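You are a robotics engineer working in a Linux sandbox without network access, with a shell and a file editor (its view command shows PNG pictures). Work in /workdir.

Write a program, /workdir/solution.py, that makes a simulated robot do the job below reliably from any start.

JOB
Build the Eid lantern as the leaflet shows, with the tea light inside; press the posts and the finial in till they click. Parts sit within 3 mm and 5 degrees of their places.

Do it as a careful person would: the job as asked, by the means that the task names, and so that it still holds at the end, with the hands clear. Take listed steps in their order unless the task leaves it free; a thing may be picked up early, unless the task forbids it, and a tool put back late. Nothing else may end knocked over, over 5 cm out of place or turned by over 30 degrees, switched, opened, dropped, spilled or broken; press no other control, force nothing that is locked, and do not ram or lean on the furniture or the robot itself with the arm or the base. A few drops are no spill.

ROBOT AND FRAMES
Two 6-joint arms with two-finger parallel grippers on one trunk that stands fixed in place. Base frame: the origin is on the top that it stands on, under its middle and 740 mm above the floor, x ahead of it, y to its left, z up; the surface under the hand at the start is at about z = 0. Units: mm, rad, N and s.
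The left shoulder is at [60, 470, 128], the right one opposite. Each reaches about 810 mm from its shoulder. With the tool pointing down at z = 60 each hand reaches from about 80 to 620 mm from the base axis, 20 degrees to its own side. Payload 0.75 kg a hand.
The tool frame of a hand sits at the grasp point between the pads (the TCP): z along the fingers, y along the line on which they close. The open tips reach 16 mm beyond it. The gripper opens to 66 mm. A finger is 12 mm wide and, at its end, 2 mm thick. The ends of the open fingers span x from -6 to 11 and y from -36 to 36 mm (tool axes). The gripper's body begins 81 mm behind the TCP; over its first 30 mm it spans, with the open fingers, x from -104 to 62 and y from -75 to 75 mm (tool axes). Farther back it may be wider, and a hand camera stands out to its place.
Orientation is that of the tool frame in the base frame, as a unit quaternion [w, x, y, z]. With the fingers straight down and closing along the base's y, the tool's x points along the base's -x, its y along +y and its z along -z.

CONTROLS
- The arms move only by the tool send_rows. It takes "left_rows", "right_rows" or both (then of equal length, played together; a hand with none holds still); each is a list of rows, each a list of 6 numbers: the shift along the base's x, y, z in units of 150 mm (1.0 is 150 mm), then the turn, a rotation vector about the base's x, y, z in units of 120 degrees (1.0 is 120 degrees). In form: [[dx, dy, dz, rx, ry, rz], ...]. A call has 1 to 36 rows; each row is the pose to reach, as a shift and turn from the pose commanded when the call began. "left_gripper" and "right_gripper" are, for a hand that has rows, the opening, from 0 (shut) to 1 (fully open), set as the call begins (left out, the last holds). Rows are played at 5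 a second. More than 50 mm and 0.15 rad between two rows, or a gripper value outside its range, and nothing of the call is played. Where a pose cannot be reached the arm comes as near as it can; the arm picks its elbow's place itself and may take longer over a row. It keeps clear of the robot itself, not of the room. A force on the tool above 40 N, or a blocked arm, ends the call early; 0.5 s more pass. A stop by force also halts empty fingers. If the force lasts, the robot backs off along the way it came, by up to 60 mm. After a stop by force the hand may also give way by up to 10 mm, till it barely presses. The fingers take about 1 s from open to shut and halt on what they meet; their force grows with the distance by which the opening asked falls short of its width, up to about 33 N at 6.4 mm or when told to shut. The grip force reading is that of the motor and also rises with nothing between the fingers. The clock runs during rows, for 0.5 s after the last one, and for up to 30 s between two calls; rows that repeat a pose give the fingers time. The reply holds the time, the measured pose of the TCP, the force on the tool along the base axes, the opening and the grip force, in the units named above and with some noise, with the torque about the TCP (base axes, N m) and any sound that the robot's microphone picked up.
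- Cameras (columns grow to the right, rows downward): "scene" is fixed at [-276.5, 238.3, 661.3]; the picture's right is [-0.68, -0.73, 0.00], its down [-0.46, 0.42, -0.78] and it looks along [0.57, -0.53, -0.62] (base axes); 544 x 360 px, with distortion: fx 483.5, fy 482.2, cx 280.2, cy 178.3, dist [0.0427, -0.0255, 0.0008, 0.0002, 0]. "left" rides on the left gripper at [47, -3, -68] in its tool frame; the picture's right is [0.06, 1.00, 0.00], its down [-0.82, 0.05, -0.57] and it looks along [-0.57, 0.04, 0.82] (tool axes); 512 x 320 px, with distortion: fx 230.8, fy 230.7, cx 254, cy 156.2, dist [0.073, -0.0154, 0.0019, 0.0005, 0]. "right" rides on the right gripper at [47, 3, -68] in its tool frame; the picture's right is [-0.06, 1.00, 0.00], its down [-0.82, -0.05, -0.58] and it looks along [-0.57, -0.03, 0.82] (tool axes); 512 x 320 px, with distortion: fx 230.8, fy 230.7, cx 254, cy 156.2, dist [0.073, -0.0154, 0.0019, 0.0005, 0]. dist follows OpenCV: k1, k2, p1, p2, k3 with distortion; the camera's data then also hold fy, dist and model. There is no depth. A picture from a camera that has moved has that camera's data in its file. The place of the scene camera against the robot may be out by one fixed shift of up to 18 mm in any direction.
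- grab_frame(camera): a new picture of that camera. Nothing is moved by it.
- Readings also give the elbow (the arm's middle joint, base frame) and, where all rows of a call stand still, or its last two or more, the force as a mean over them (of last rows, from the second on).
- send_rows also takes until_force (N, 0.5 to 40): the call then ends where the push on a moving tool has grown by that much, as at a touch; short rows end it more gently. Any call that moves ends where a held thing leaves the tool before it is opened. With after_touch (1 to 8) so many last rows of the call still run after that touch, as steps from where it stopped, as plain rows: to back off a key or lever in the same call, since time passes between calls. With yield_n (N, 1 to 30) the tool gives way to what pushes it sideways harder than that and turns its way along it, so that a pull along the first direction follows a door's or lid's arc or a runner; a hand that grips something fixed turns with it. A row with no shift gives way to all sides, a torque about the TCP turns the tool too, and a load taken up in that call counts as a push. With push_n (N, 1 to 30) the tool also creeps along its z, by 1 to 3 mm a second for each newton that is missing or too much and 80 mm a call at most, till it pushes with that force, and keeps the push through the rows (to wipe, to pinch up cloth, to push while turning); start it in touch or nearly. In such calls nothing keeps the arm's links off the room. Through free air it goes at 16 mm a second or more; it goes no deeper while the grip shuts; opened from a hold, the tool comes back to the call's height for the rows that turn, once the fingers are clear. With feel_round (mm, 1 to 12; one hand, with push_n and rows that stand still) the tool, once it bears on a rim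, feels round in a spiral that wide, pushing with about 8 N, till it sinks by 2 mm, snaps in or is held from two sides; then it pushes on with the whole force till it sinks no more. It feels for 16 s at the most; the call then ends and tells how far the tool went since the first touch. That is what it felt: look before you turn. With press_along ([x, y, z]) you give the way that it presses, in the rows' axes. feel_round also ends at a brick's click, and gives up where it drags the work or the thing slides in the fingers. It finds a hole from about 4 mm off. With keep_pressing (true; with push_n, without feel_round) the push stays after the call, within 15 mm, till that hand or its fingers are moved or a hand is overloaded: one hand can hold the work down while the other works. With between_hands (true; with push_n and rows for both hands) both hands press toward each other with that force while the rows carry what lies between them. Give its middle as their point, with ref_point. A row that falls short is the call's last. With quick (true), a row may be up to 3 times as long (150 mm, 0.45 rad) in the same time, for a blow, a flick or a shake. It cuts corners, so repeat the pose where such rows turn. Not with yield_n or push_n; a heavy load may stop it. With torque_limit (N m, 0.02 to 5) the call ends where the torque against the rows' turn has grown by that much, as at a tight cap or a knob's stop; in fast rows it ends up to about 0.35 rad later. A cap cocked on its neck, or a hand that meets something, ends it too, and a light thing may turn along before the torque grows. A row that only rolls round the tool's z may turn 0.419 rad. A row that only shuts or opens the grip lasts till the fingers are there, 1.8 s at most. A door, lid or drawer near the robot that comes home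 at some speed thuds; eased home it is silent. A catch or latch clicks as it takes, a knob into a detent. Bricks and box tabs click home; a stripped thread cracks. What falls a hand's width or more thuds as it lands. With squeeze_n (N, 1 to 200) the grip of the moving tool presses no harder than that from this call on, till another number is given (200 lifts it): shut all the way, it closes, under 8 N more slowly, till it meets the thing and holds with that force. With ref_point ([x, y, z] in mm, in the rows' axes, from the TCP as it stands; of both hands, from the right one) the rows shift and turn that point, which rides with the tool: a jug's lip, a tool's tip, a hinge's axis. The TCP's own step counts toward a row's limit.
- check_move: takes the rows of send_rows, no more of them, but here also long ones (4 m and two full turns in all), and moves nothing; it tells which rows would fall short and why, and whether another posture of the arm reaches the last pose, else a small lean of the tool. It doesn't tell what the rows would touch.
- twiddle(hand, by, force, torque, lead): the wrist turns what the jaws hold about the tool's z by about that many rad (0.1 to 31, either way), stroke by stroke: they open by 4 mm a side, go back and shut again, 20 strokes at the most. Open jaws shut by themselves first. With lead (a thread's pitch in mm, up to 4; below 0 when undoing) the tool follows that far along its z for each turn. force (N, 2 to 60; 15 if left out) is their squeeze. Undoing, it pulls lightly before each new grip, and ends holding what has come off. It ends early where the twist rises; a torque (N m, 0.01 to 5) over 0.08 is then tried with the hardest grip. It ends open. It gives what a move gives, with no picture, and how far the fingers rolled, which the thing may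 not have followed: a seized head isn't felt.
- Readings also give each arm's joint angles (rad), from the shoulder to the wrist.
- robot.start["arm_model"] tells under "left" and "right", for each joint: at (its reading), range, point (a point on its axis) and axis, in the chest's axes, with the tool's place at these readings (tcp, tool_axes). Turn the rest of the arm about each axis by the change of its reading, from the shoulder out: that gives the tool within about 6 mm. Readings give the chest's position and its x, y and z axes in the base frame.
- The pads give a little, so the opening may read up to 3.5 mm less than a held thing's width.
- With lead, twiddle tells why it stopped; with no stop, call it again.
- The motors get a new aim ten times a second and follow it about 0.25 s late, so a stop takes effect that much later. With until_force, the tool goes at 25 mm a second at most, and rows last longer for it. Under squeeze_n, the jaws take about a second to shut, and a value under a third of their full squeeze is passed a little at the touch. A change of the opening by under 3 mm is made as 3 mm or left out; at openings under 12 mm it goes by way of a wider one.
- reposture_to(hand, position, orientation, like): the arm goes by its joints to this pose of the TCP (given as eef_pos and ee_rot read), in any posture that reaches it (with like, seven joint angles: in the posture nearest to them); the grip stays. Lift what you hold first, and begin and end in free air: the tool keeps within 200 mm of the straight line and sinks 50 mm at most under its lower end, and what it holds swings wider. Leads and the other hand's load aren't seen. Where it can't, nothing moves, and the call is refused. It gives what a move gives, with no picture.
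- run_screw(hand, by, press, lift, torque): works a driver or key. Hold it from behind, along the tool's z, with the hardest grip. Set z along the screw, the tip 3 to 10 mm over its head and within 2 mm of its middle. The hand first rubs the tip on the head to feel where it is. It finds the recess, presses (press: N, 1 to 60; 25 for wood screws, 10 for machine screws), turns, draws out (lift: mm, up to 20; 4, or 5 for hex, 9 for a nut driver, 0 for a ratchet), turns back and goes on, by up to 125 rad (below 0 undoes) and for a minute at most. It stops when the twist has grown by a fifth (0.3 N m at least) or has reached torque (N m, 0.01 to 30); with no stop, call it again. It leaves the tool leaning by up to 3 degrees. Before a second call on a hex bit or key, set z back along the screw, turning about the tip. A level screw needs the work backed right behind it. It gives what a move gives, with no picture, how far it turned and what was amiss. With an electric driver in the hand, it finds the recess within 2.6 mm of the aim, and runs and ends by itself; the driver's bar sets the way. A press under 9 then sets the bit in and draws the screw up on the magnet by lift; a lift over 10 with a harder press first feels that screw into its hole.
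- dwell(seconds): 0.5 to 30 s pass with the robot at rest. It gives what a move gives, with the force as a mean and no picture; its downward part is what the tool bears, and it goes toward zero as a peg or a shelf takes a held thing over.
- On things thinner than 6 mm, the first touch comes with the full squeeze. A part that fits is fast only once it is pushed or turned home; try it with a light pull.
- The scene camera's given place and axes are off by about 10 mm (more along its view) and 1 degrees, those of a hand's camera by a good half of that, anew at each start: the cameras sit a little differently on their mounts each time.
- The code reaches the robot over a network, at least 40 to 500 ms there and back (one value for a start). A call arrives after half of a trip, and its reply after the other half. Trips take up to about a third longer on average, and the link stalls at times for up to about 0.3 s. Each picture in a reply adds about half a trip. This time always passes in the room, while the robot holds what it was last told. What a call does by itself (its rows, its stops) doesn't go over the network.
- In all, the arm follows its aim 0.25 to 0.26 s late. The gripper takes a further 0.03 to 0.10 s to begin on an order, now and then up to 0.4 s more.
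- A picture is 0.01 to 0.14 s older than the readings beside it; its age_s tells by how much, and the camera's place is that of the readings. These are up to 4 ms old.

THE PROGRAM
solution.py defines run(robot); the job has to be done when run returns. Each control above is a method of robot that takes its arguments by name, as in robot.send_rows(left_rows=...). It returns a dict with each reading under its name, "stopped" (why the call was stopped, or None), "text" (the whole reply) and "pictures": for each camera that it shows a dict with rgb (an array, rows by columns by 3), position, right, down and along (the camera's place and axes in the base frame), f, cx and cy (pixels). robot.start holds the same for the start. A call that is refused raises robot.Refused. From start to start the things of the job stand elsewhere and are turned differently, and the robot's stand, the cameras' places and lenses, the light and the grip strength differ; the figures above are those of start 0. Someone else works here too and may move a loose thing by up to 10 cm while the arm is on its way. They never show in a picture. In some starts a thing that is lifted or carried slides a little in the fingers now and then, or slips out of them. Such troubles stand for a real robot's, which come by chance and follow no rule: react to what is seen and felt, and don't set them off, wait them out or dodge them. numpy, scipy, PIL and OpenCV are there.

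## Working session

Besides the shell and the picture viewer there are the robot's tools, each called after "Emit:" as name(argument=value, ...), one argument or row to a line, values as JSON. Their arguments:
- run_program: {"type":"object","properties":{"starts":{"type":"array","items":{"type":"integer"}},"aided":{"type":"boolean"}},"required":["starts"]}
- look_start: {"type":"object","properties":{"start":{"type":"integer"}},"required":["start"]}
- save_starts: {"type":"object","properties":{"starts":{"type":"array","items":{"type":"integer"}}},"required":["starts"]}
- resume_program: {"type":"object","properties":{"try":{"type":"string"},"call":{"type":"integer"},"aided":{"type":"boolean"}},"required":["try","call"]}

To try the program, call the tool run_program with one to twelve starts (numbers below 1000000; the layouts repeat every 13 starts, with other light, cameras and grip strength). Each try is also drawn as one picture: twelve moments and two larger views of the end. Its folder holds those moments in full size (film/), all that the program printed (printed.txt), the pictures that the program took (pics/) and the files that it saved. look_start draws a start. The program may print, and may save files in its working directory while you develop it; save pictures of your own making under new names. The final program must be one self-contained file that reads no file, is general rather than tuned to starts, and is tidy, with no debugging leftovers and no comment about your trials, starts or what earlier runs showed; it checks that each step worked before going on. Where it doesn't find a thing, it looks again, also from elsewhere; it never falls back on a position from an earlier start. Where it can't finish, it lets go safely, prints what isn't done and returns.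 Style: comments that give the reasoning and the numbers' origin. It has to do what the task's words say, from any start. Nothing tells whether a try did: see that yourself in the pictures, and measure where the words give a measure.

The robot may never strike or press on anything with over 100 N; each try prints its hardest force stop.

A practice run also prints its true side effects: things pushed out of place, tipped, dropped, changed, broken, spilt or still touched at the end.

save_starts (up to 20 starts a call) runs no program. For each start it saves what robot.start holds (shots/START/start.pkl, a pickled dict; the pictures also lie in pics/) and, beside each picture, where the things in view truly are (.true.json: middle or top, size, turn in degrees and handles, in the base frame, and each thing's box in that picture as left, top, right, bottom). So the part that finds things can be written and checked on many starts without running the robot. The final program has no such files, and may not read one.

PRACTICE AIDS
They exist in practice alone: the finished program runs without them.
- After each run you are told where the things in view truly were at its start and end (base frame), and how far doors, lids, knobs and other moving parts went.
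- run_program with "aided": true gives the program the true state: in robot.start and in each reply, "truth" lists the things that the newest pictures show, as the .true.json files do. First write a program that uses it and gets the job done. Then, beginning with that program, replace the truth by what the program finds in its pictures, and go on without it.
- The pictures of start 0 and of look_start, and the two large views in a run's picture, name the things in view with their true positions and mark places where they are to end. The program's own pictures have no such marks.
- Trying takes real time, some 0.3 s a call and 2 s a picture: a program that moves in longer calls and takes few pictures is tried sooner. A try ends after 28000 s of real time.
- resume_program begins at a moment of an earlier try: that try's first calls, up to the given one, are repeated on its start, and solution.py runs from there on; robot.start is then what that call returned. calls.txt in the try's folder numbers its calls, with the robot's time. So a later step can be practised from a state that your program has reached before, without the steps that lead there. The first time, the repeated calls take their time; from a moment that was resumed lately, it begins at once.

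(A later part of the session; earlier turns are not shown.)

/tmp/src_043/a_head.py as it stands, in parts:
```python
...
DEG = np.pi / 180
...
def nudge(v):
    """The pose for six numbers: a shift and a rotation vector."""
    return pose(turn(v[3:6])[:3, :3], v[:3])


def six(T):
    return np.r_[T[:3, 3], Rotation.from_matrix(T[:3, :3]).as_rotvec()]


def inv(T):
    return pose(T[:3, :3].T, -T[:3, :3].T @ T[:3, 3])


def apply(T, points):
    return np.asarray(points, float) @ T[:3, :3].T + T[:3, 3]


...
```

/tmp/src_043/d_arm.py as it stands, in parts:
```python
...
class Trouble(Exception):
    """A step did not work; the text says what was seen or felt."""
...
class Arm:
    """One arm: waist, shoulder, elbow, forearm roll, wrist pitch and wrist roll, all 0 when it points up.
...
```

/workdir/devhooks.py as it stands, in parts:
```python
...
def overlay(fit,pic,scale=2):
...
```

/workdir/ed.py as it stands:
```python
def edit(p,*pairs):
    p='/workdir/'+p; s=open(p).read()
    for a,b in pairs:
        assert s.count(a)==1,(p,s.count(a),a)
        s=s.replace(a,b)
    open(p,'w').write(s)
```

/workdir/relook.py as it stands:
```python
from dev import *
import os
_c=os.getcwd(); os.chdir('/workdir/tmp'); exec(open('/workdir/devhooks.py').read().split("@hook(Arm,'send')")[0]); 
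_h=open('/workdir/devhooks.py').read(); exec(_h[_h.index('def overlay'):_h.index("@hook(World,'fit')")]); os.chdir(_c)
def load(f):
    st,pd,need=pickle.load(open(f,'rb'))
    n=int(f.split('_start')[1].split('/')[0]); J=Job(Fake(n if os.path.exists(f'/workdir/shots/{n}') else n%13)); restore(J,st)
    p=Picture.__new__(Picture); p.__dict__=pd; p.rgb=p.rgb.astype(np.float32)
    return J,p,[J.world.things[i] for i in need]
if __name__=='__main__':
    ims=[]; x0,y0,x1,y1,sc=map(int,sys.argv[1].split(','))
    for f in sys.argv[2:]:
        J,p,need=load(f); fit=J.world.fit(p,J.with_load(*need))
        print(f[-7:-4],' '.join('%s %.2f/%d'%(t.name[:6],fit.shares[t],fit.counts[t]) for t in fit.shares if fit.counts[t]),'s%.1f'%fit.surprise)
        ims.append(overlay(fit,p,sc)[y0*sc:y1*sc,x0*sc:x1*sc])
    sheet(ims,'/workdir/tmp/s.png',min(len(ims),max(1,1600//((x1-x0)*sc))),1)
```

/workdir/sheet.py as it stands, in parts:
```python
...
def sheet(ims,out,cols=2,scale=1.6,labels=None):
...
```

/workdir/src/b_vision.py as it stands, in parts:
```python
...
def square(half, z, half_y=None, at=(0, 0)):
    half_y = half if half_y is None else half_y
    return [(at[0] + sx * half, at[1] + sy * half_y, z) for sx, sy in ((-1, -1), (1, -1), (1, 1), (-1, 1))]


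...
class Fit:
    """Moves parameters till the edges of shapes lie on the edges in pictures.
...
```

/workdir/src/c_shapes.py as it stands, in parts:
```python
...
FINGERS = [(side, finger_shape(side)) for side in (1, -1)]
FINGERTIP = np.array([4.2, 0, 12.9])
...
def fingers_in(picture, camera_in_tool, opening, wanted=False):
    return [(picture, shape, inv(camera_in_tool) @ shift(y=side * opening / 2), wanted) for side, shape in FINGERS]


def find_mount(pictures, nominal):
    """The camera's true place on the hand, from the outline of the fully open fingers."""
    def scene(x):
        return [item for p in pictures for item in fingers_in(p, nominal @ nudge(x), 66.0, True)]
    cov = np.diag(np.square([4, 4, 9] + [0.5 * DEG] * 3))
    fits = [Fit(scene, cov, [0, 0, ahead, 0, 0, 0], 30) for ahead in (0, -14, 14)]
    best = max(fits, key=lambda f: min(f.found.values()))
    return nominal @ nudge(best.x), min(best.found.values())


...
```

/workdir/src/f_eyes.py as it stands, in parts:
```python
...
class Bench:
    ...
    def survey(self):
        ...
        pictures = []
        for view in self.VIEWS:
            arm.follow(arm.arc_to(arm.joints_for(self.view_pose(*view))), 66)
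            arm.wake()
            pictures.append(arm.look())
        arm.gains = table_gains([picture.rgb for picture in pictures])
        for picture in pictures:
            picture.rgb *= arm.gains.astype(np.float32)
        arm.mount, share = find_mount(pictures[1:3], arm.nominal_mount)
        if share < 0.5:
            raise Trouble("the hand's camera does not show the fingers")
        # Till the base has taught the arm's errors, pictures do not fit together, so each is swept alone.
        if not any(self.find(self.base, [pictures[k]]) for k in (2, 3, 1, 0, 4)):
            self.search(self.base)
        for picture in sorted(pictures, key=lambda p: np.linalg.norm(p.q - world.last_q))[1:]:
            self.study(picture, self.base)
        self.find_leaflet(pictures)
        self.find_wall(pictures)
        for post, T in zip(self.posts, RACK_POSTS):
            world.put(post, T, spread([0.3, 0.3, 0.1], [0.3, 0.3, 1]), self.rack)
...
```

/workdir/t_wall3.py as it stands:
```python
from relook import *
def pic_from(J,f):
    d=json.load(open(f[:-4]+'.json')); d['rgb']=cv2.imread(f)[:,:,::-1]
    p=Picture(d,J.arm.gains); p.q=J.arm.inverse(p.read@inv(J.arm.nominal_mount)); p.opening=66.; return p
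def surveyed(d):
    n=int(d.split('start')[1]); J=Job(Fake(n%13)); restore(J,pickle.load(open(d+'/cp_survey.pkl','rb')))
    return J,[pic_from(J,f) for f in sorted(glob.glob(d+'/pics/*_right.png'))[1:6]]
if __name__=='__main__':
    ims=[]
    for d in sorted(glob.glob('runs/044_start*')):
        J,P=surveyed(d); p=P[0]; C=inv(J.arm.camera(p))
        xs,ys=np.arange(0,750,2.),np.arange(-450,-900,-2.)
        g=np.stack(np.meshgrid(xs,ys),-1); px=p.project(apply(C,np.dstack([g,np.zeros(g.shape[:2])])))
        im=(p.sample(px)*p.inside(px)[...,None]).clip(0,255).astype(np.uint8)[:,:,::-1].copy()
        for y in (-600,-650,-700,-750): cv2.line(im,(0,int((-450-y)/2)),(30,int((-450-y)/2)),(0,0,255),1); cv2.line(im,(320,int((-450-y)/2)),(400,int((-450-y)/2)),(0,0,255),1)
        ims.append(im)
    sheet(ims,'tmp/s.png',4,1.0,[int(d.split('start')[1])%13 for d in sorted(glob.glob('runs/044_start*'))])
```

View /tmp/a.png

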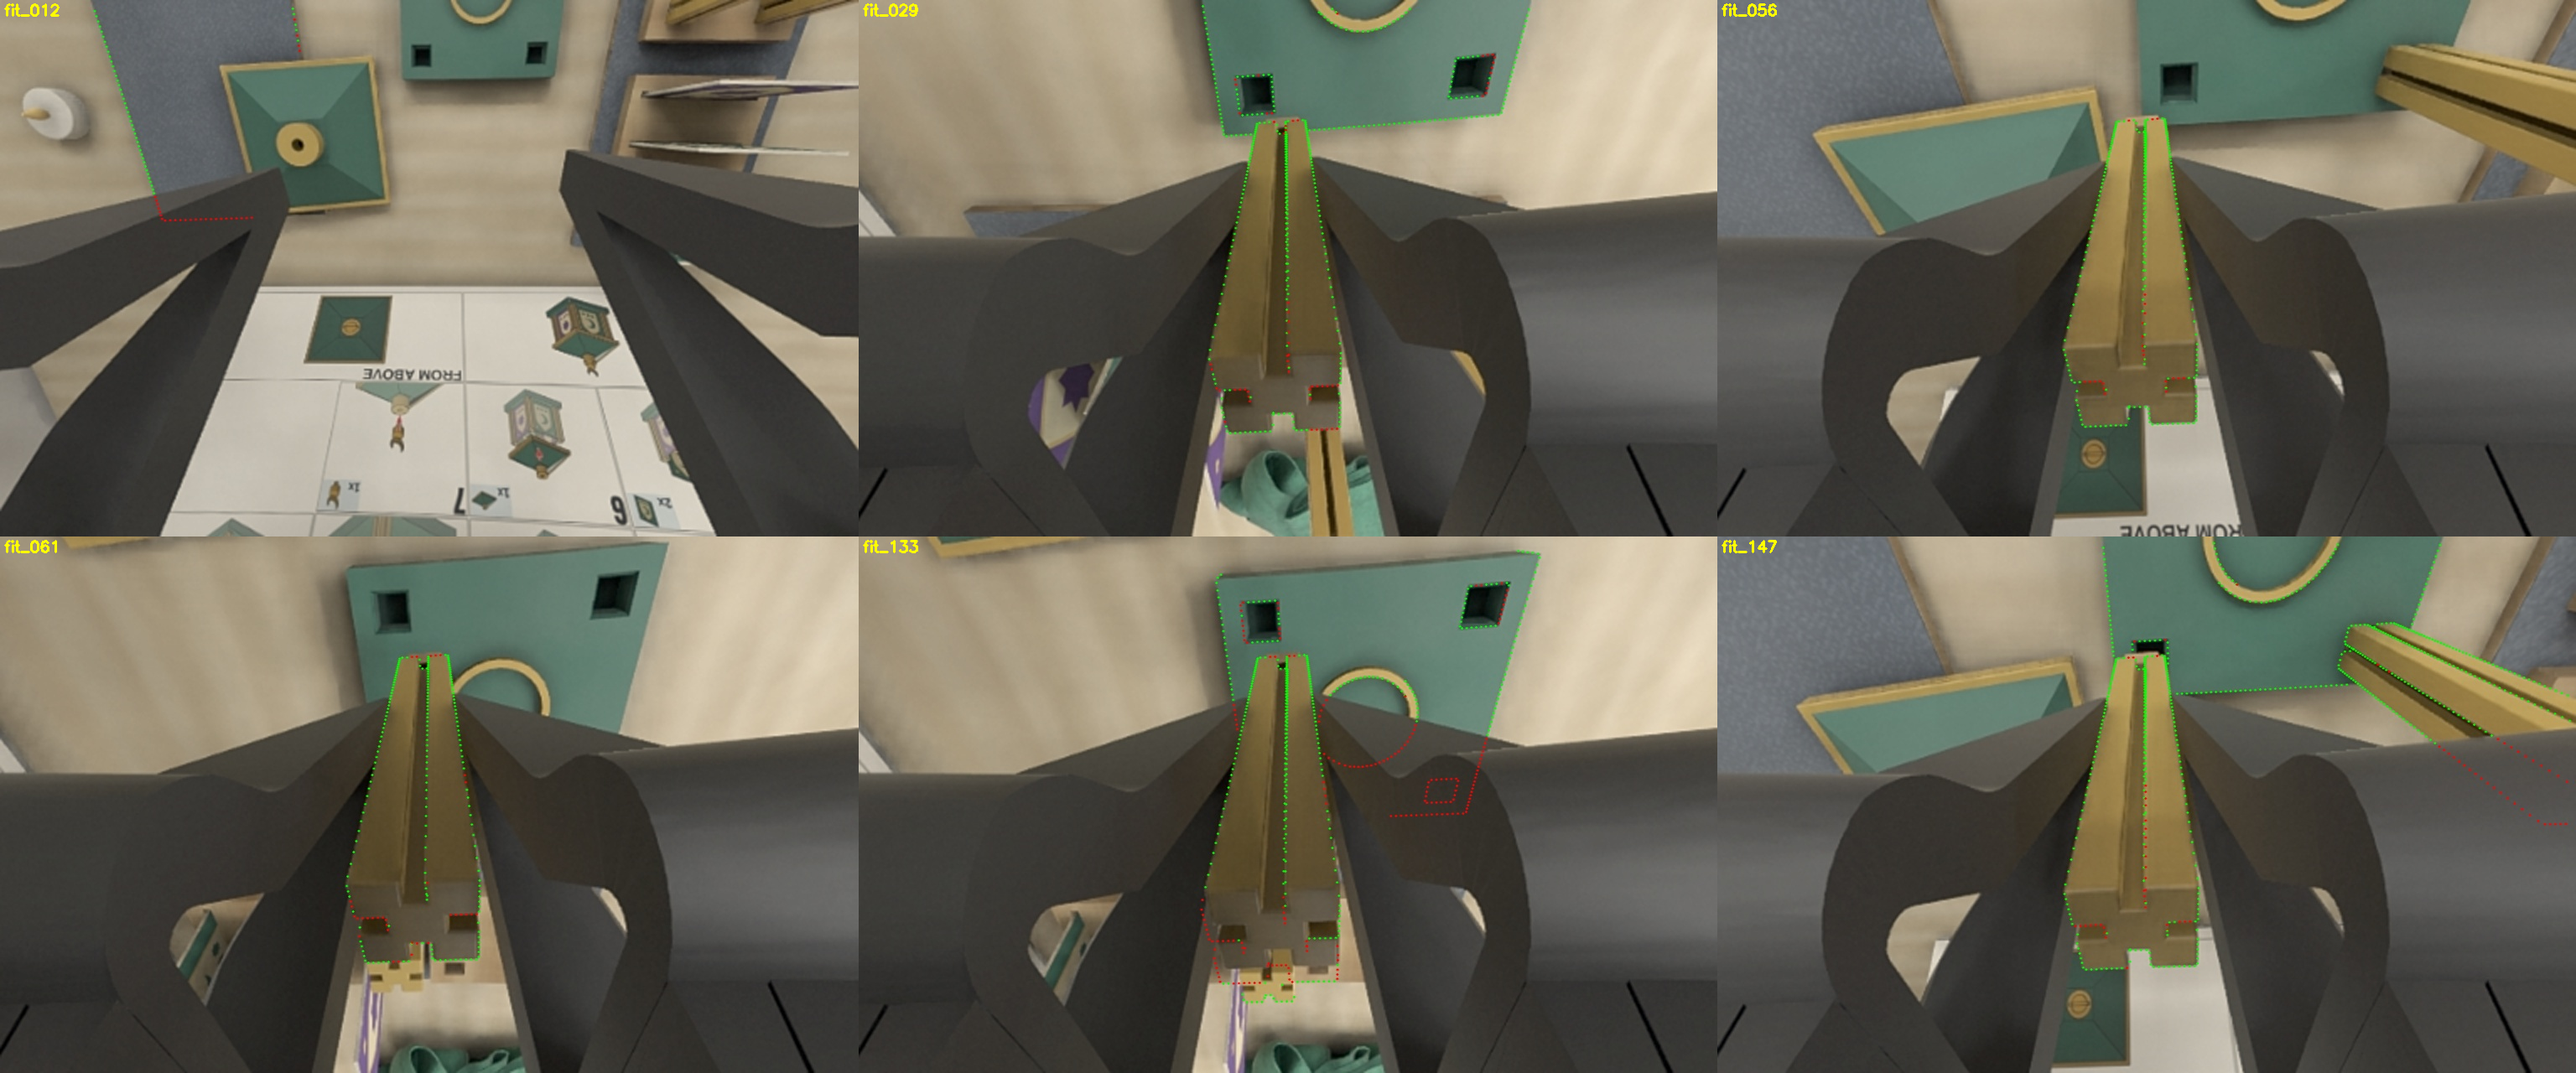

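```bash
cd /workdir && cat > t_err.py <<'E'
from relook import *
import sys
for f in sys.argv[1:]:
    st=pickle.load(open(f,'rb')); a=st['arm']; e=a['errors']
    print(f[-32:], (e[:10]/DEG).round(1), e[10:13].round(1),(e[13:]/DEG).round(1), 'mount',(six(inv(a['nominal_mount'])@a['mount'])*[1,1,1,57.3,57.3,57.3]).round(1), 'sig %.1f'%np.linalg.norm(e/Arm.ERROR_SPREAD), st['things'][0][1][:2,3].round())
E
python3 t_err.py runs/049_start56/cp_{survey,fail,02,03,04,05}.pkl; python3 t_err.py runs/049_start*/cp_survey.pkl;  python3 t_err.py runs/049_start*/cp_05.pkl; head -30 runs/049_start56/printed.txt | cut -c1-300
```

```text
runs/049_start56/cp_survey.pkl [ 0.1 -1.  -1.6 -2.   2.5  1.   0.1 -0.1 -0.3  0.2] [ 2.5  1.3 -9.8] [0.4 0.8 0.1] mount [  0.7 -11.8  20.    0.   -0.   -0.2] sig 5.6 [ 264. -196.]
runs/049_start56/cp_fail.pkl [ 0.  -1.   1.4 -2.3  0.2  0.3  0.2 -0.2 -1.6  0.9] [ -5.9   1.6 -26.2] [0.1 0.  1. ] mount [  0.6 -11.6  20.    0.   -0.1  -0.2] sig 12.3 [ 267. -245.]
runs/049_start56/cp_02.pkl [-0.  -1.1  0.2 -2.1  0.9  0.6  0.3 -0.  -0.5  0. ] [  6.5   4.2 -20.3] [ 0.1  0.5 -0.2] mount [  0.7 -11.4  19.8   0.   -0.   -0.3] sig 9.9 [ 274. -208.]
runs/049_start56/cp_03.pkl [ 0.  -1.1  0.9 -2.2  0.4  0.4  0.3 -0.  -0.8  0.3] [ -3.2   2.1 -24.4] [ 0.1 -0.1  0.5] mount [  0.7 -11.6  20.    0.   -0.1  -0.2] sig 10.4 [ 275. -197.]
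runs/049_start56/cp_04.pkl [ 0.  -1.1  1.1 -2.2  0.3  0.4  0.3 -0.2 -0.9  0.3] [ -2.5   1.9 -24.2] [0.  0.2 0.6] mount [  0.6 -11.6  20.    0.   -0.1  -0.2] sig 10.4 [ 276. -175.]
runs/049_start56/cp_05.pkl [ 0.  -1.2  1.2 -2.2  0.3  0.4  0.3 -0.2 -1.   0.4] [ -4.2   0.6 -24.4] [-0.   0.   0.6] mount [  0.6 -11.6  20.    0.   -0.1  -0.2] sig 10.6 [ 275. -172.]
runs/049_start55/cp_survey.pkl [ 0.1  1.2 -0.2 -2.3 -2.7 -0.4 -0.5 -0.8  0.3 -0.5] [-1.6 -0.7  0.7] [-0.1  0.3  0.1] mount [ 3.7  3.8 -2.3 -0.2 -0.5 -0.2] sig 2.9 [ 442. -207.]
runs/049_start56/cp_survey.pkl [ 0.1 -1.  -1.6 -2.   2.5  1.   0.1 -0.1 -0.3  0.2] [ 2.5  1.3 -9.8] [0.4 0.8 0.1] mount [  0.7 -11.8  20.    0.   -0.   -0.2] sig 5.6 [ 264. -196.]
runs/049_start57/cp_survey.pkl [-0.   0.4 -0.1  2.2  1.9 -6.2 -0.  -0.2 -0.2 -0.3] [-0.1 -0.7  0.3] [-0.2 -0.  -0. ] mount [-2.2  3.4 -1.5 -0.3  0.2  0. ] sig 2.6 [ 266. -141.]
runs/049_start58/cp_survey.pkl [-0.   0.2  0.1 -1.2 -1.1 -0.6 -0.1  0.   0.1 -0.3] [ 0.3 -0.  -1.1] [-0.5 -0.2 -0.1] mount [-2.7  1.8 -7.5  0.1 -0.5  0.2] sig 2.0 [ 344. -189.]
runs/049_start59/cp_survey.pkl [ 0.   0.8 -0.3 -1.3  0.8 -3.  -0.2 -0.2 -0.  -0.1] [ 0.5 -1.1  0.3] [-0.2  0.1  0.1] mount [-3.1 -0.1 -7.   0.2 -0.3 -0.1] sig 1.7 [ 373. -255.]
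runs/049_start60/cp_survey.pkl [ 0.   0.1  0.1 -1.1 -0.4 -2.5  0.1  0.  -0.1 -0.1] [-0.2 -0.1 -1. ] [-0.3  0.   0.1] mount [ -0.9  -1.6 -14.    0.5  -0.2   0.2] sig 1.5 [ 284. -226.]
runs/049_start61/cp_survey.pkl [-0.   0.2  0.2  3.9 -0.2  1.5 -0.3 -0.1  0.  -0.1] [-0.   0.1 -0.3] [-0.3  0.1  0.1] mount [-1.1 -1.3  2.   0.5 -0.2  0.9] sig 1.9 [ 364. -219.]
runs/049_start62/cp_survey.pkl [-0.   0.4  0.1 -1.9  1.   0.5 -0.2 -0.1 -0.   0.2] [ 0.6 -2.2  0.8] [-0.3 -0.1 -0. ] mount [ 3.7 -5.3 -8.6 -0.4 -0.6 -0.1] sig 2.0 [ 386. -211.]
runs/049_start63/cp_survey.pkl [-0.   0.3  0.4  0.4  1.1 -3.1 -0.1  0.2 -0.2 -0.1] [-0.6  0.4 -1.8] [-0.   0.1  0. ] mount [-0.2  1.9  1.  -0.   0.   0.3] sig 1.6 [ 396. -249.]
runs/049_start64/cp_survey.pkl [ 0.   0.7 -0.3 -3.5  2.3 -1.8 -0.3 -0.4  0.1 -0.2] [-1.8 -1.1  1. ] [-0.3  0.2 -0. ] mount [-3.9  2.5  4.3  0.4  0.1  0.4] sig 2.6 [ 287. -197.]
runs/049_start65/cp_survey.pkl [-0.  -0.   0.5  3.2  0.2  0.2 -0.1 -0.1  0.1 -0.1] [-0.7 -1.7 -0.4] [-0.3 -0.2  0.1] mount [  2.7   0.3 -10.8  -0.2  -0.8  -0.1] sig 2.1 [ 353. -137.]
runs/049_start66/cp_survey.pkl [ 0.   0.2  0.4  0.7 -1.   0.6 -0.1  0.1 -0.2 -0.2] [ 0.5 -0.3 -1.8] [-0.1 -0.1  0. ] mount [ 1.2  1.7 -1.3  0.2 -0.3  1.1] sig 1.2 [ 345. -169.]
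runs/049_start55/cp_05.pkl [ 0.1  0.8 -0.7 -2.  -2.7 -0.5 -0.1 -0.4  1.1 -0.8] [-1.5  1.5  1.6] [-0.1  0.  -0.2] mount [ 3.8  3.7 -2.4 -0.2 -0.6 -0.2] sig 3.3 [ 443. -204.]
runs/049_start56/cp_05.pkl [ 0.  -1.2  1.2 -2.2  0.3  0.4  0.3 -0.2 -1.   0.4] [ -4.2   0.6 -24.4] [-0.   0.   0.6] mount [  0.6 -11.6  20.    0.   -0.1  -0.2] sig 10.6 [ 275. -172.]
runs/049_start57/cp_05.pkl [-0.   0.5 -0.5  2.2  2.1 -6.2 -0.2  0.   0.  -0.2] [ 0.4 -0.3  2.2] [-0.2 -0.1 -0. ] mount [-2.5  3.5 -1.4 -0.3  0.2 -0. ] sig 2.7 [ 264. -144.]
runs/049_start58/cp_05.pkl [-0.   0.8 -0.  -1.2 -0.8 -0.6 -0.4 -0.2  0.1 -0.2] [-0.2 -0.2  1.2] [-0.5 -0.1  0. ] mount [-2.9  1.6 -7.5  0.  -0.4  0.2] sig 2.0 [ 339. -193.]
runs/049_start59/cp_05.pkl [ 0.   1.1 -0.8 -1.3  1.1 -2.9 -0.5  0.1  0.   0.1] [0.3 0.1 2.6] [-0.3 -0.  -0. ] mount [-3.3 -0.1 -7.   0.2 -0.3 -0.1] sig 2.3 [ 370. -257.]
runs/049_start60/cp_05.pkl [ 0.   0.2  0.1 -1.  -0.1 -2.4 -0.1 -0.3  0.  -0.1] [-0.3 -0.3  2.7] [-0.3  0.1 -0. ] mount [ -1.1  -1.5 -14.    0.6  -0.2   0.1] sig 1.9 [ 280. -229.]
runs/049_start61/cp_05.pkl [-0.   0.6  0.4  3.9  0.1  1.6 -0.4 -0.7 -0.1 -0. ] [ 0.1 -0.2  2.1] [-0.4 -0.2  0.1] mount [-1.  -1.4  1.8  0.5 -0.2  0.9] sig 2.6 [ 361. -218.]
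runs/049_start62/cp_05.pkl [-0.   0.4  0.2 -1.9  1.2  0.6 -0.3 -0.4  0.3 -0. ] [-0.2 -0.6  3.1] [-0.3  0.1 -0. ] mount [ 3.4 -5.3 -8.5 -0.3 -0.6 -0.1] sig 2.2 [ 382. -215.]
runs/049_start63/cp_05.pkl [-0.1  0.8  0.   0.5  1.5 -3.  -0.3  0.  -0.2 -0.1] [-0.2 -0.3  1. ] [-0.3 -0.1 -0. ] mount [-0.2  2.1  0.9 -0.1  0.   0.3] sig 1.8 [ 392. -250.]
runs/049_start64/cp_05.pkl [ 0.   0.6 -0.7 -3.5  2.4 -1.8 -0.4 -0.1  0.5  0.2] [-1.6  0.   3.7] [-0.6  0.1 -0.1] mount [-3.7  2.6  4.3  0.4  0.1  0.4] sig 3.5 [ 282. -200.]
runs/049_start65/cp_05.pkl [-0.   0.3 -0.   3.2  0.5  0.3 -0.3  0.   0.3 -0. ] [-0.7 -0.9  1.9] [-0.2 -0.1  0.2] mount [  2.7   0.5 -10.7  -0.2  -0.8  -0.1] sig 2.1 [ 352. -139.]
runs/049_start66/cp_05.pkl [ 0.   0.6 -0.4  0.6 -0.4  0.8 -0.3  0.3 -0.4 -0.3] [-1.3  0.   1.7] [-0.3 -0.2  0. ] mount [ 1.2  1.8 -1.2  0.2 -0.3  1. ] sig 2.0 [ 341. -173.]
Stopped: the tea light does not go into its place. Not in place: tea light, purple panel, green panel, purple panel, green panel, roof, finial.
```

```bash
cd /workdir && cat > t_mount.py <<'E'
from t_wall3 import *
def allfits(pictures, nominal):
    def scene(x):
        return [item for p in pictures for item in fingers_in(p, nominal @ nudge(x), 66.0, True)]
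    cov = np.diag(np.square([4, 4, 9] + [0.5 * DEG] * 3))
    return [Fit(scene, cov, [0, 0, ahead, 0, 0, 0], 30) for ahead in (0, -14, 14)]
if __name__=='__main__':
  ims=[]
  for d in sys.argv[1:]:
    J,P=surveyed(d)
    F=allfits(P[1:3],J.arm.nominal_mount)
    print(d,P[1].focal)
    for f in F:
        print('  ',(f.x*[1,1,1,57.3,57.3,57.3]).round(1),np.round(list(f.found.values()),2),np.round(list(f.quality.values()),2),list(f.count.values()),'s%.1f'%f.surprise)
        f.marks={i:m for i,m in f.marks.items() if f.items[i][0] is P[1]}
        ims.append(overlay(f,P[1],2))
  if len(ims)<=6: sheet(ims,'/tmp/a.png',2,1)
E
python3 t_mount.py runs/049_start56; ls runs/049_start56/pics | head
```

```text
runs/049_start56 [230.8 230.7]
   [-0.5  6.8  1.7  0.   0.9 -0.8] [0.56 0.54 0.55 0.53] [0.38 0.4  0.34 0.32] [117, 116, 117, 116] s2.9
   [  0.7 -11.8  20.    0.   -0.   -0.2] [0.53 0.56 0.55 0.54] [0.39 0.45 0.4  0.42] [96, 95, 96, 95] s3.7
   [-1.7  7.9  0.4 -0.2  1.5 -1.2] [0.54 0.94 0.53 0.99] [0.36 0.69 0.31 0.65] [117, 117, 117, 117] s4.3
000_left.json
000_left.png
000_right.json
000_right.png
000_scene.json
000_scene.png
005_right.json
005_right.png
007_right.json
007_right.png
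```

View /tmp/a.png

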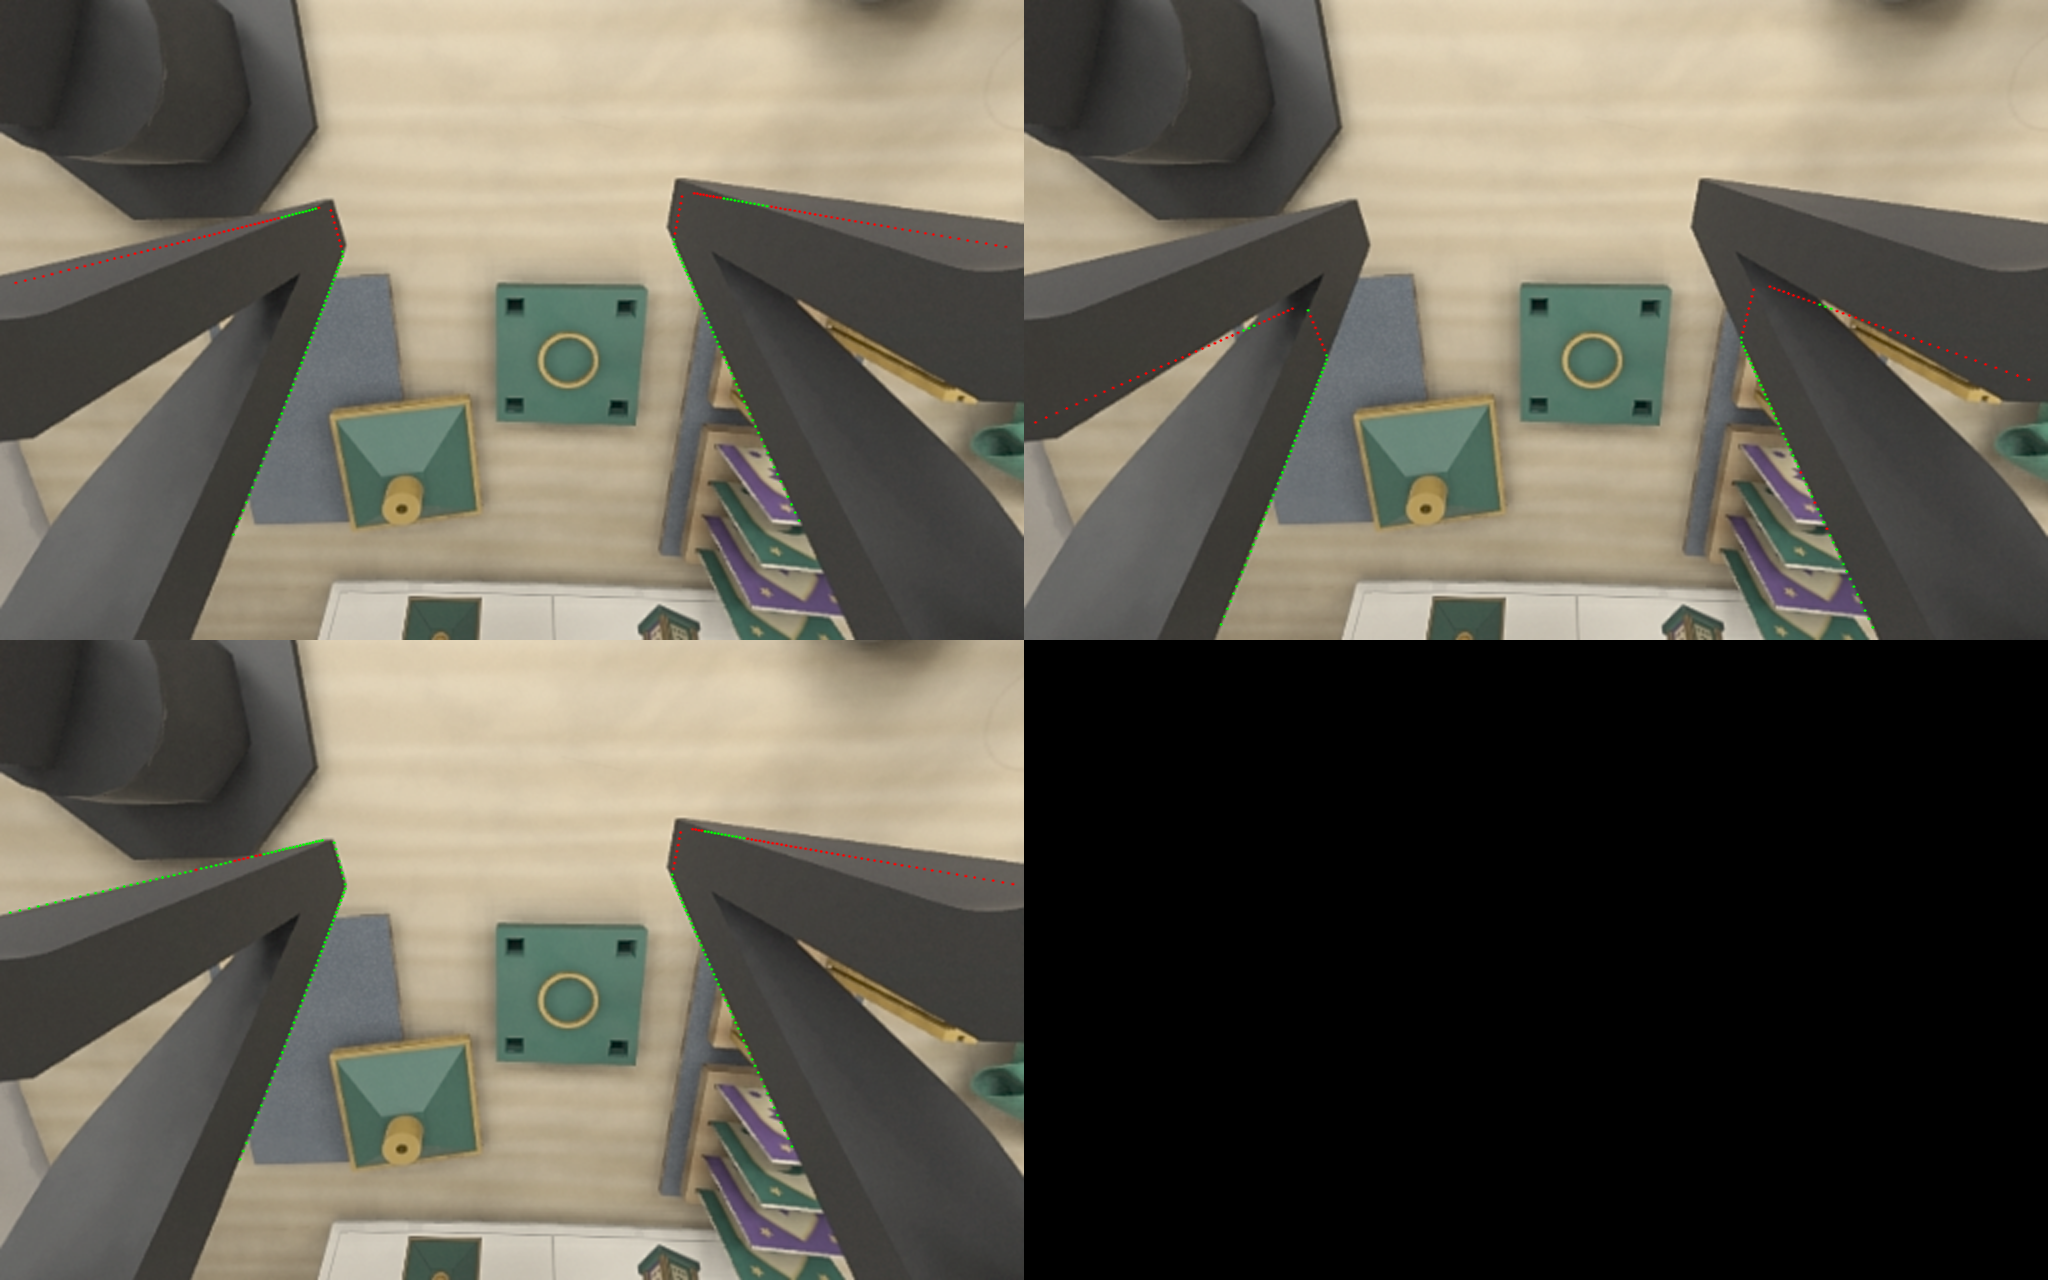

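```bash
cd /workdir && cat > t_mount2.py <<'E'
from t_wall3 import *
import time
def find_mount2(pictures, nominal):
    def scene(x):
        return [item for p in pictures for item in fingers_in(p, nominal @ nudge(x), 66.0, True)]
    cov = np.diag(np.square([4, 4, 9] + [0.5 * DEG] * 3))
    best=(0,None,0)
    for n,seed in enumerate(sorted(itertools.product((0,-7,7),(0,-6,6,-12,12),(0,-12,12,-24,24)),key=lambda s:np.linalg.norm(np.array(s)/(4,4,9)))):
        fit=Fit(scene,cov,[*seed,0,0,0],30)
        share=min(fit.found.values())
        if share>best[0]: best=(share,nominal@nudge(fit.x),n)
        if share>0.85: break
    return best
rng=np.random.default_rng(0)
for d in sorted(glob.glob('runs/044_start*')+glob.glob('runs/049_start*')):
    J,P=surveyed(d); t=time.time()
    sh,M,n=find_mount2(P[1:3],J.arm.nominal_mount)
    x=six(inv(J.arm.nominal_mount)@M)*[1,1,1,57.3,57.3,57.3]
    out=[]
    for k in range(6):
        off=rng.normal(size=6)*np.r_[4.5,4.5,10,[0.5*DEG]*3]
        s2,M2,n2=find_mount2(P[1:3],M@nudge(off))
        e=np.linalg.norm(apply(inv(M2)@M,apply(inv(M),FINGERTIP))-apply(inv(M),FINGERTIP))
        out.append('%.2f/%d/%.1f'%(s2,n2,e))
    print(d[-7:],'%.2f'%sh,n,x.round(1),' '.join(out),'%.0fs'%(time.time()-t),flush=True)
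E
python3 t_mount2.py
```

```text
start43 0.97 0 [-3.3 -2.7 -1.2  0.1 -0.2 -0.4] 0.97/0/0.0 0.97/0/0.0 0.97/2/0.0 0.97/0/0.0 0.97/0/0.0 0.97/0/0.0 3s
start44 0.95 0 [  2.6  -1.7 -10.3  -0.2  -0.4  -0.5] 0.95/0/0.0 0.95/0/0.0 0.95/1/0.0 0.95/0/0.0 0.95/0/0.0 0.95/1/0.0 3s
start45 0.97 0 [ 2.2 -0.1  3.9 -0.3 -0.   0.5] 0.97/1/0.0 0.97/1/0.0 0.97/0/0.0 0.97/0/0.0 0.97/0/0.0 0.97/0/0.0 2s
start46 0.78 0 [-1.4  7.9 -1.2 -0.   0.1  0.6] 0.78/0/0.0 0.78/0/0.0 0.78/0/0.0 0.78/0/0.0 0.78/0/0.0 0.78/1/0.0 86s
start47 0.92 0 [ 2.5  4.6 -9.9  0.  -0.5  0.2] 0.92/0/0.0 0.92/0/0.0 0.92/0/0.0 0.92/0/0.0 0.92/1/0.0 0.92/0/0.0 2s
start48 0.93 0 [3.2 1.4 2.  0.2 0.7 0.3] 0.93/0/0.0 0.93/0/0.0 0.93/0/0.0 0.93/0/0.0 0.93/0/0.0 0.93/0/0.0 2s
start49 0.95 0 [ 1.7  1.7  1.2 -0.6 -0.4  0.5] 0.95/0/0.0 0.95/0/0.0 0.95/0/0.0 0.95/2/0.0 0.95/1/0.0 0.95/1/0.0 3s
start50 0.96 0 [-2.1  0.8  3.2  0.1 -0.3  0.3] 0.95/0/0.0 0.95/0/0.0 0.95/0/0.0 0.95/5/0.0 0.95/0/0.0 0.95/2/0.0 4s
start51 0.95 0 [-0.7  1.4 -7.3  0.5 -0.5 -0.5] 0.95/0/0.0 0.95/0/0.0 0.95/0/0.0 0.96/0/0.0 0.95/0/0.0 0.95/0/0.0 2s
start52 0.93 0 [ 1.8  7.4 -6.4  0.1  0.3 -0.4] 0.93/0/0.0 0.93/0/0.0 0.93/0/0.0 0.93/0/0.0 0.93/0/0.0 0.94/0/0.0 1s
start53 0.92 0 [ -2.7  -2.  -12.2   0.1  -0.5   0.2] 0.93/1/0.0 0.92/0/0.0 0.92/0/0.0 0.93/0/0.0 0.92/0/0.0 0.93/0/0.0 2s
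start54 0.95 0 [ 2.3  4.9  2.7 -0.1 -0.1 -0.1] 0.95/0/0.0 0.95/0/0.0 0.95/0/0.0 0.95/0/0.0 0.95/1/0.0 0.95/0/0.0 2s
start55 0.94 0 [ 3.7  3.8 -2.3 -0.2 -0.5 -0.2] 0.94/0/0.0 0.94/0/0.0 0.94/0/0.0 0.94/0/0.0 0.94/0/0.0 0.94/1/0.0 2s
start56 0.93 4 [ 1.6  9.6 -1.   0.  -0.2 -0.1] 0.93/0/0.0 0.93/0/0.0 0.93/0/0.0 0.93/0/0.0 0.93/0/0.0 0.93/1/0.0 3s
start57 0.96 0 [-2.2  3.4 -1.5 -0.3  0.2  0. ] 0.96/0/0.0 0.96/0/0.0 0.96/0/0.0 0.96/0/0.0 0.95/0/0.0 0.96/0/0.0 1s
start58 0.94 0 [-2.7  1.8 -7.5  0.1 -0.5  0.2] 0.94/0/0.0 0.94/0/0.0 0.94/0/0.0 0.94/0/0.0 0.94/0/0.0 0.94/0/0.0 1s
start59 0.94 0 [-3.1 -0.1 -7.   0.2 -0.3 -0.1] 0.94/0/0.0 0.94/0/0.0 0.94/0/0.0 0.94/0/0.0 0.94/0/0.0 0.94/0/0.0 2s
start60 0.95 0 [ -0.9  -1.6 -14.    0.5  -0.2   0.2] 0.96/0/0.0 0.95/1/0.0 0.95/0/0.0 0.93/0/0.0 0.96/1/0.0 0.95/0/0.0 2s
start61 0.88 0 [-1.1 -1.3  2.   0.5 -0.2  0.9] 0.88/0/0.0 0.88/0/0.0 0.88/7/0.0 0.88/0/0.0 0.88/0/0.0 0.88/0/0.0 3s
start62 0.97 0 [ 3.7 -5.3 -8.6 -0.4 -0.6 -0.1] 0.97/0/0.0 0.97/2/0.0 0.97/0/0.0 0.97/0/0.0 0.97/0/0.0 0.97/0/0.0 2s
start63 0.96 0 [-0.2  1.9  1.  -0.   0.   0.3] 0.96/0/0.0 0.96/7/0.0 0.96/0/0.0 0.96/2/0.0 0.96/0/0.0 0.96/1/0.0 4s
start64 0.91 0 [-3.9  2.5  4.3  0.4  0.1  0.4] 0.93/1/0.0 0.91/1/0.0 0.94/1/0.0 0.93/0/0.0 0.91/4/0.0 0.91/0/0.0 3s
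start65 0.97 0 [  2.7   0.3 -10.8  -0.2  -0.8  -0.1] 0.97/0/0.0 0.97/0/0.0 0.96/0/0.0 0.97/1/0.0 0.97/0/0.0 0.97/0/0.0 2s
start66 0.90 0 [ 1.2  1.7 -1.3  0.2 -0.3  1.1] 0.90/0/0.0 0.90/0/0.0 0.90/0/0.0 0.90/1/0.0 0.90/0/0.0 0.90/0/0.0 3s
```

```bash
cd /workdir && cat > /tmp/e1.py <<'E'
from ed import edit
edit('src/c_shapes.py',('''    """The camera's true place on the hand, from the outline of the fully open fingers."""
''','''    """The camera's true place on the hand, from the outline of the fully open fingers.

    A fit that begins too far off settles on each finger's long edge alone, which is 55 % of the outline. So it
    is begun from ever farther places (mm, camera axes) till both fingers are met all round."""
'''),('''    fits = [Fit(scene, cov, [0, 0, ahead, 0, 0, 0], 30) for ahead in (0, -14, 14)]
    best = max(fits, key=lambda f: min(f.found.values()))
    return nominal @ nudge(best.x), min(best.found.values())
''','''    places = itertools.product((0, -7, 7), (0, -6, 6, -12, 12), (0, -12, 12, -24, 24))
    for place in sorted(places, key=lambda p: np.linalg.norm(np.divide(p, (4, 4, 9)))):
        fit = Fit(scene, cov, [*place, 0, 0, 0], 30)
        if np.reshape(list(fit.found.values()), (-1, len(FINGERS))).mean(0).min() > 0.75:
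            return nominal @ nudge(fit.x)
    raise Trouble("the hand's camera does not show the fingers")
'''))
edit('src/f_eyes.py',('''        arm.mount, share = find_mount(pictures[1:3], arm.nominal_mount)
        if share < 0.5:
            raise Trouble("the hand's camera does not show the fingers")
''','''        arm.mount = find_mount(pictures, arm.nominal_mount)
'''))
E
PYTHONPATH=. python3 /tmp/e1.py && cat build.sh dev.py && ./build.sh x_all.py && cat > t_mount3.py <<'E'
from t_wall3 import *
import time
rng=np.random.default_rng(1)
L=[]
_F=Fit.__init__
def init(s,*a,**k):
    _F(s,*a,**k); L.append(np.reshape(list(s.found.values()),(-1,2)).mean(0).min())
Fit.__init__=init
wrong=[];right=[]
for d in sorted(glob.glob('runs/04[34]_start*')+glob.glob('runs/049_start*')):
    try: J,P=surveyed(d)
    except Exception as e: continue
    t=time.time(); L.clear()
    M=find_mount(P,J.arm.nominal_mount); sh=L[-1]
    x=six(inv(J.arm.nominal_mount)@M)*[1,1,1,57.3,57.3,57.3]; d0=six(inv(J.arm.mount)@M)*[1,1,1,57.3,57.3,57.3]
    out=[]
    for k in range(4):
        off=rng.normal(size=6)*np.r_[5,6,11,[0.5*DEG]*3]; L.clear()
        M2=find_mount(P,M@nudge(off)); wrong+=L[:-1]; right.append(L[-1])
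        e=np.linalg.norm(apply(inv(M2)@M,apply(inv(M),FINGERTIP))-apply(inv(M),FINGERTIP))
        out.append('%.2f/%d/%.1f'%(L[-1],len(L),e))
    print(d[-7:],'%.2f'%sh,d0.round(1),' '.join(out),'%.0fs'%(time.time()-t),flush=True)
print(np.sort(wrong)[-8:],np.sort(right)[:8])
E
python3 t_mount3.py
```

```text
#!/bin/bash
# build.sh [experiment file]: with a file, a development build; without, the final program
cd /workdir
if [ -n "$1" ]; then cat src/*.py devhooks.py "$@" > solution.py; else cat src/*.py > solution.py; fi
python3 -m py_compile solution.py && wc -l solution.py
import glob, pickle, sys, json
for f in sorted(glob.glob('/workdir/src/*.py')):
    exec(compile(open(f).read(), f, 'exec'))
np.set_printoptions(precision=2, suppress=True, linewidth=200)
from sheet import sheet
def qmat(q): return Rotation.from_quat([q[1],q[2],q[3],q[0]]).as_matrix()
def draw(fit, pic, scale=3, crop=None, gamma=0.75):
    im=(255*np.clip(pic.rgb/255,0,1)**gamma).astype(np.uint8)[:,:,::-1]
    im=cv2.resize(im,None,fx=scale,fy=scale,interpolation=cv2.INTER_CUBIC)
    for i,m in fit.marks.items():
        if m.picture is not pic or not len(m.points): continue
        T=fit.items[i][2]
        g,w=m.choose(T,1.5); uv=pic.project(apply(T,m.points))
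        for p,ww in zip(uv,w):
            c=tuple(int(v) for v in ((p+0.5)*scale-0.5)*16)
            cv2.circle(im,c,16,(0,255,0) if ww>0.15 else (0,0,255),-1,cv2.LINE_AA,4)
    if crop is not None:
        x0,y0,x1,y1=[int(c*scale) for c in crop]; im=im[y0:y1,x0:x1]
    return im
def resid(fit):
    out=[]
    for i,m in fit.marks.items():
        T=fit.items[i][2]; g,w=m.choose(T,1.5); r=g; k=w>0.15
        out.append(r[k])
    r=np.concatenate(out); return float(np.sqrt(np.mean(r**2))) if len(r) else 0
class Fake:
    def __init__(s,n): s.start=pickle.load(open(f'/workdir/shots/{n}/start.pkl','rb'))
def survey_data(n):
    f=sorted(glob.glob(f'/workdir/runs/01[23]_start{n}/out.pkl'))[-1]
    return pickle.load(open(f,'rb'))
def setup(n,D=None):
    D=survey_data(n) if D is None else D
    R=Arm(Fake(n),'right')
    R.gains=table_gains([d['data']['rgb'] for d in D[:5]])
    P=[]
    for d in D:
        class G:
            def grab_frame(s,camera): return {'pictures':{'right':d['data']}}
        R.robot=G(); R.read=d['read']; R.q=d['q']; R.opening=d['opening']
        P.append(R.look())
    R.mount,share=find_mount(P[:2],R.nominal_mount)
    tr={}
    for d in D:
        for t in d['truth']: tr[(t['name'],tuple(t['centre']))]=t
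    return R,P,list(tr.values()),share
def tpose(tr,name): 
    t=[t for t in tr if name in t['name']][0]; return t
2112 solution.py
start43 0.97 [-0. -0.  0.  0.  0. -0.] 0.97/1/0.0 0.97/1/0.0 0.97/1/0.0 0.97/1/0.0 2s
start44 0.97 [ 0.  -0.   0.1  0.  -0.   0. ] 0.97/15/0.0 0.97/5/0.0 0.97/1/0.0 0.97/1/0.0 10s
start45 0.99 [-0. -0.  0. -0.  0.  0.] 0.99/1/0.0 0.99/1/0.0 0.99/1/0.0 0.99/1/0.0 2s
start46 0.90 [-0.  0.  0.  0.  0.  0.] 0.90/1/0.0 0.90/1/0.0 0.90/1/0.0 0.90/1/0.0 4s
start47 0.97 [ 0.1 -0.   0.1 -0.  -0.  -0. ] 0.97/1/0.0 0.97/1/0.0 0.97/1/0.0 0.97/1/0.0 2s
start48 0.97 [-0.  -0.   0.1  0.   0.   0. ] 0.97/17/0.0 0.97/1/0.0 0.97/1/0.0 0.97/3/0.0 8s
start49 0.97 [ 0. -0.  0. -0. -0.  0.] 0.97/1/0.0 0.97/1/0.0 0.97/1/0.0 0.97/1/0.0 2s
start50 0.98 [ 0. -0.  0. -0. -0.  0.] 0.98/1/0.0 0.98/1/0.0 0.98/1/0.0 0.98/1/0.0 2s
start51 0.97 [-0.1 -0.   0.1 -0.   0.1  0. ] 0.97/5/0.0 0.97/1/0.0 0.97/1/0.0 0.97/1/0.0 4s
start52 0.96 [ 0.  0.  0.  0. -0.  0.] 0.95/1/0.0 0.95/1/0.0 0.95/1/0.0 0.95/1/0.0 2s
start53 0.97 [ 0.1 -0.   0.  -0.  -0.   0. ] 0.97/1/0.0 0.97/1/0.0 0.97/1/0.0 0.97/1/0.0 2s
start54 0.98 [ 0. -0.  0. -0. -0.  0.] 0.98/3/0.0 0.98/3/0.0 0.98/1/0.0 0.98/1/0.0 4s
start55 0.98 [ 0.  -0.   0.1  0.  -0.  -0. ] 0.98/1/0.0 0.98/1/0.0 0.98/1/0.0 0.98/1/0.0 2s
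start56 0.97 [  0.9  21.4 -21.   -0.   -0.2   0.1] 0.97/3/0.0 0.97/2/0.0 0.97/5/0.0 0.97/1/0.0 6s
start57 0.96 [-0.  -0.   0.1  0.   0.   0. ] 0.95/1/0.0 0.95/1/0.0 0.96/1/0.0 0.95/1/0.0 2s
start58 0.97 [-0.1 -0.   0.1  0.   0.1  0. ] 0.97/1/0.0 0.97/1/0.0 0.97/1/0.0 0.97/1/0.0 3s
start59 0.98 [ 0. -0.  0.  0. -0.  0.] 0.98/1/0.0 0.98/1/0.0 0.98/1/0.0 0.98/1/0.0 2s
start60 0.98 [ 0.1 -0.   0.1  0.  -0.   0. ] 0.98/1/0.0 0.98/2/0.0 0.98/1/0.0 0.98/1/0.0 3s
start61 0.92 [-0.  -0.   0.1  0.   0.  -0. ] 0.92/1/0.0 0.92/1/0.0 0.92/1/0.0 0.92/1/0.0 2s
start62 0.97 [ 0.1 -0.   0.  -0.  -0.   0. ] 0.97/1/0.0 0.97/1/0.0 0.97/1/0.0 0.97/1/0.0 2s
start63 0.98 [-0. -0.  0.  0.  0.  0.] 0.98/1/0.0 0.98/1/0.0 0.98/1/0.0 0.98/1/0.0 2s
start64 0.96 [-0. -0.  0. -0.  0.  0.] 0.96/1/0.0 0.96/2/0.0 0.96/1/0.0 0.96/32/0.0 16s
start65 0.98 [ 0. -0.  0. -0. -0.  0.] 0.99/5/0.0 0.99/1/0.0 0.98/1/0.0 0.99/1/0.0 4s
start66 0.97 [ 0. -0.  0. -0. -0. -0.] 0.97/1/0.0 0.97/1/0.0 0.97/1/0.0 0.97/2/0.0 3s
[0.52 0.53 0.53 0.54 0.54 0.54 0.55 0.55] [0.9  0.9  0.9  0.9  0.92 0.92 0.92 0.92]
```

```bash
cd /workdir && grep -n 'LOST\|stopped in\|!! \|== ' runs/049_start57/log.txt | grep -v SLIDE | cut -c1-220
```

```text
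8:== checkpoint survey call 12 t 17.6
17: 21   41.5 !! LOST tea light held [133.73  67.17  19.94] [-0.52  0.19  1.76] o8.4 stopped in row 6 (right hand): the held thing left the tool; the commanded pose is now the measured one 
19: 23   !! SEARCH tea light
20:!! MOVED battery tea light [408. -83.  72.] -> [410. -80. 222.] yaw -78.0 tilt 6
22:!! MOVED battery tea light [410. -80. 222.] -> [416. -21.  18.] yaw -78.0 tilt 0
25:== checkpoint 00 call 27 t 51.4
26:== checkpoint 01 call 27 t 51.4
54:== checkpoint 02 call 54 t 98.3
82:== checkpoint 03 call 81 t 144.0
108:== checkpoint 04 call 106 t 184.5
137:== checkpoint 05 call 134 t 232.3
163:== checkpoint 06 call 158 t 270.5
201:== checkpoint 07 call 194 t 328.9
240:== checkpoint 08 call 231 t 389.1
279:== checkpoint 09 call 268 t 448.2
316:== checkpoint 10 call 303 t 504.1
347:== checkpoint 11 call 332 t 560.8
350:!! MOVED crescent finial [  93. -329.    9.] -> [ 124. -290.    9.] yaw 141.0 tilt 92
354:336   !! SEARCH finial
358:   !! Trouble the hand finds no way to take the finial
359:   !! SHOVE finial [ 108.26 -297.48    7.81]
365:!! MOVED crescent finial [ 124. -290.    9.] -> [ 108. -263.    9.] yaw -155.0 tilt 92
368:347   !! SEARCH finial
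383:362  636.0 !! LOST finial held [-154.22 -126.66  178.92] [89.37 19.54 25.66] o0.0 stopped in row 8 (right hand): the held thing left the tool; the commanded pose is now the measured one : thud
384:stopped in row 8 (right hand): th
386:364   !! SEARCH finial
393:370  649.6 straight tool [ 204.4 -436.8   39.4] F [-0.4  1.8  5.6] o26.4 stopped in row 3 (right hand): the force on the tool passed its limit at 46 N (the readings are from after the stop); the commanded pose is now
399:   !! Trouble the hand finds no way to take the finial
400:   !! SHOVE finial [ 196.28 -448.76   12.2 ]
401:375   !! SEARCH finial
404:   !! Trouble the hand finds no way to take the finial
405:   !! SHOVE finial [ 212.92 -429.72   13.13]
406:376   !! SEARCH finial
480:== checkpoint 12 call 450 t 803.1
```

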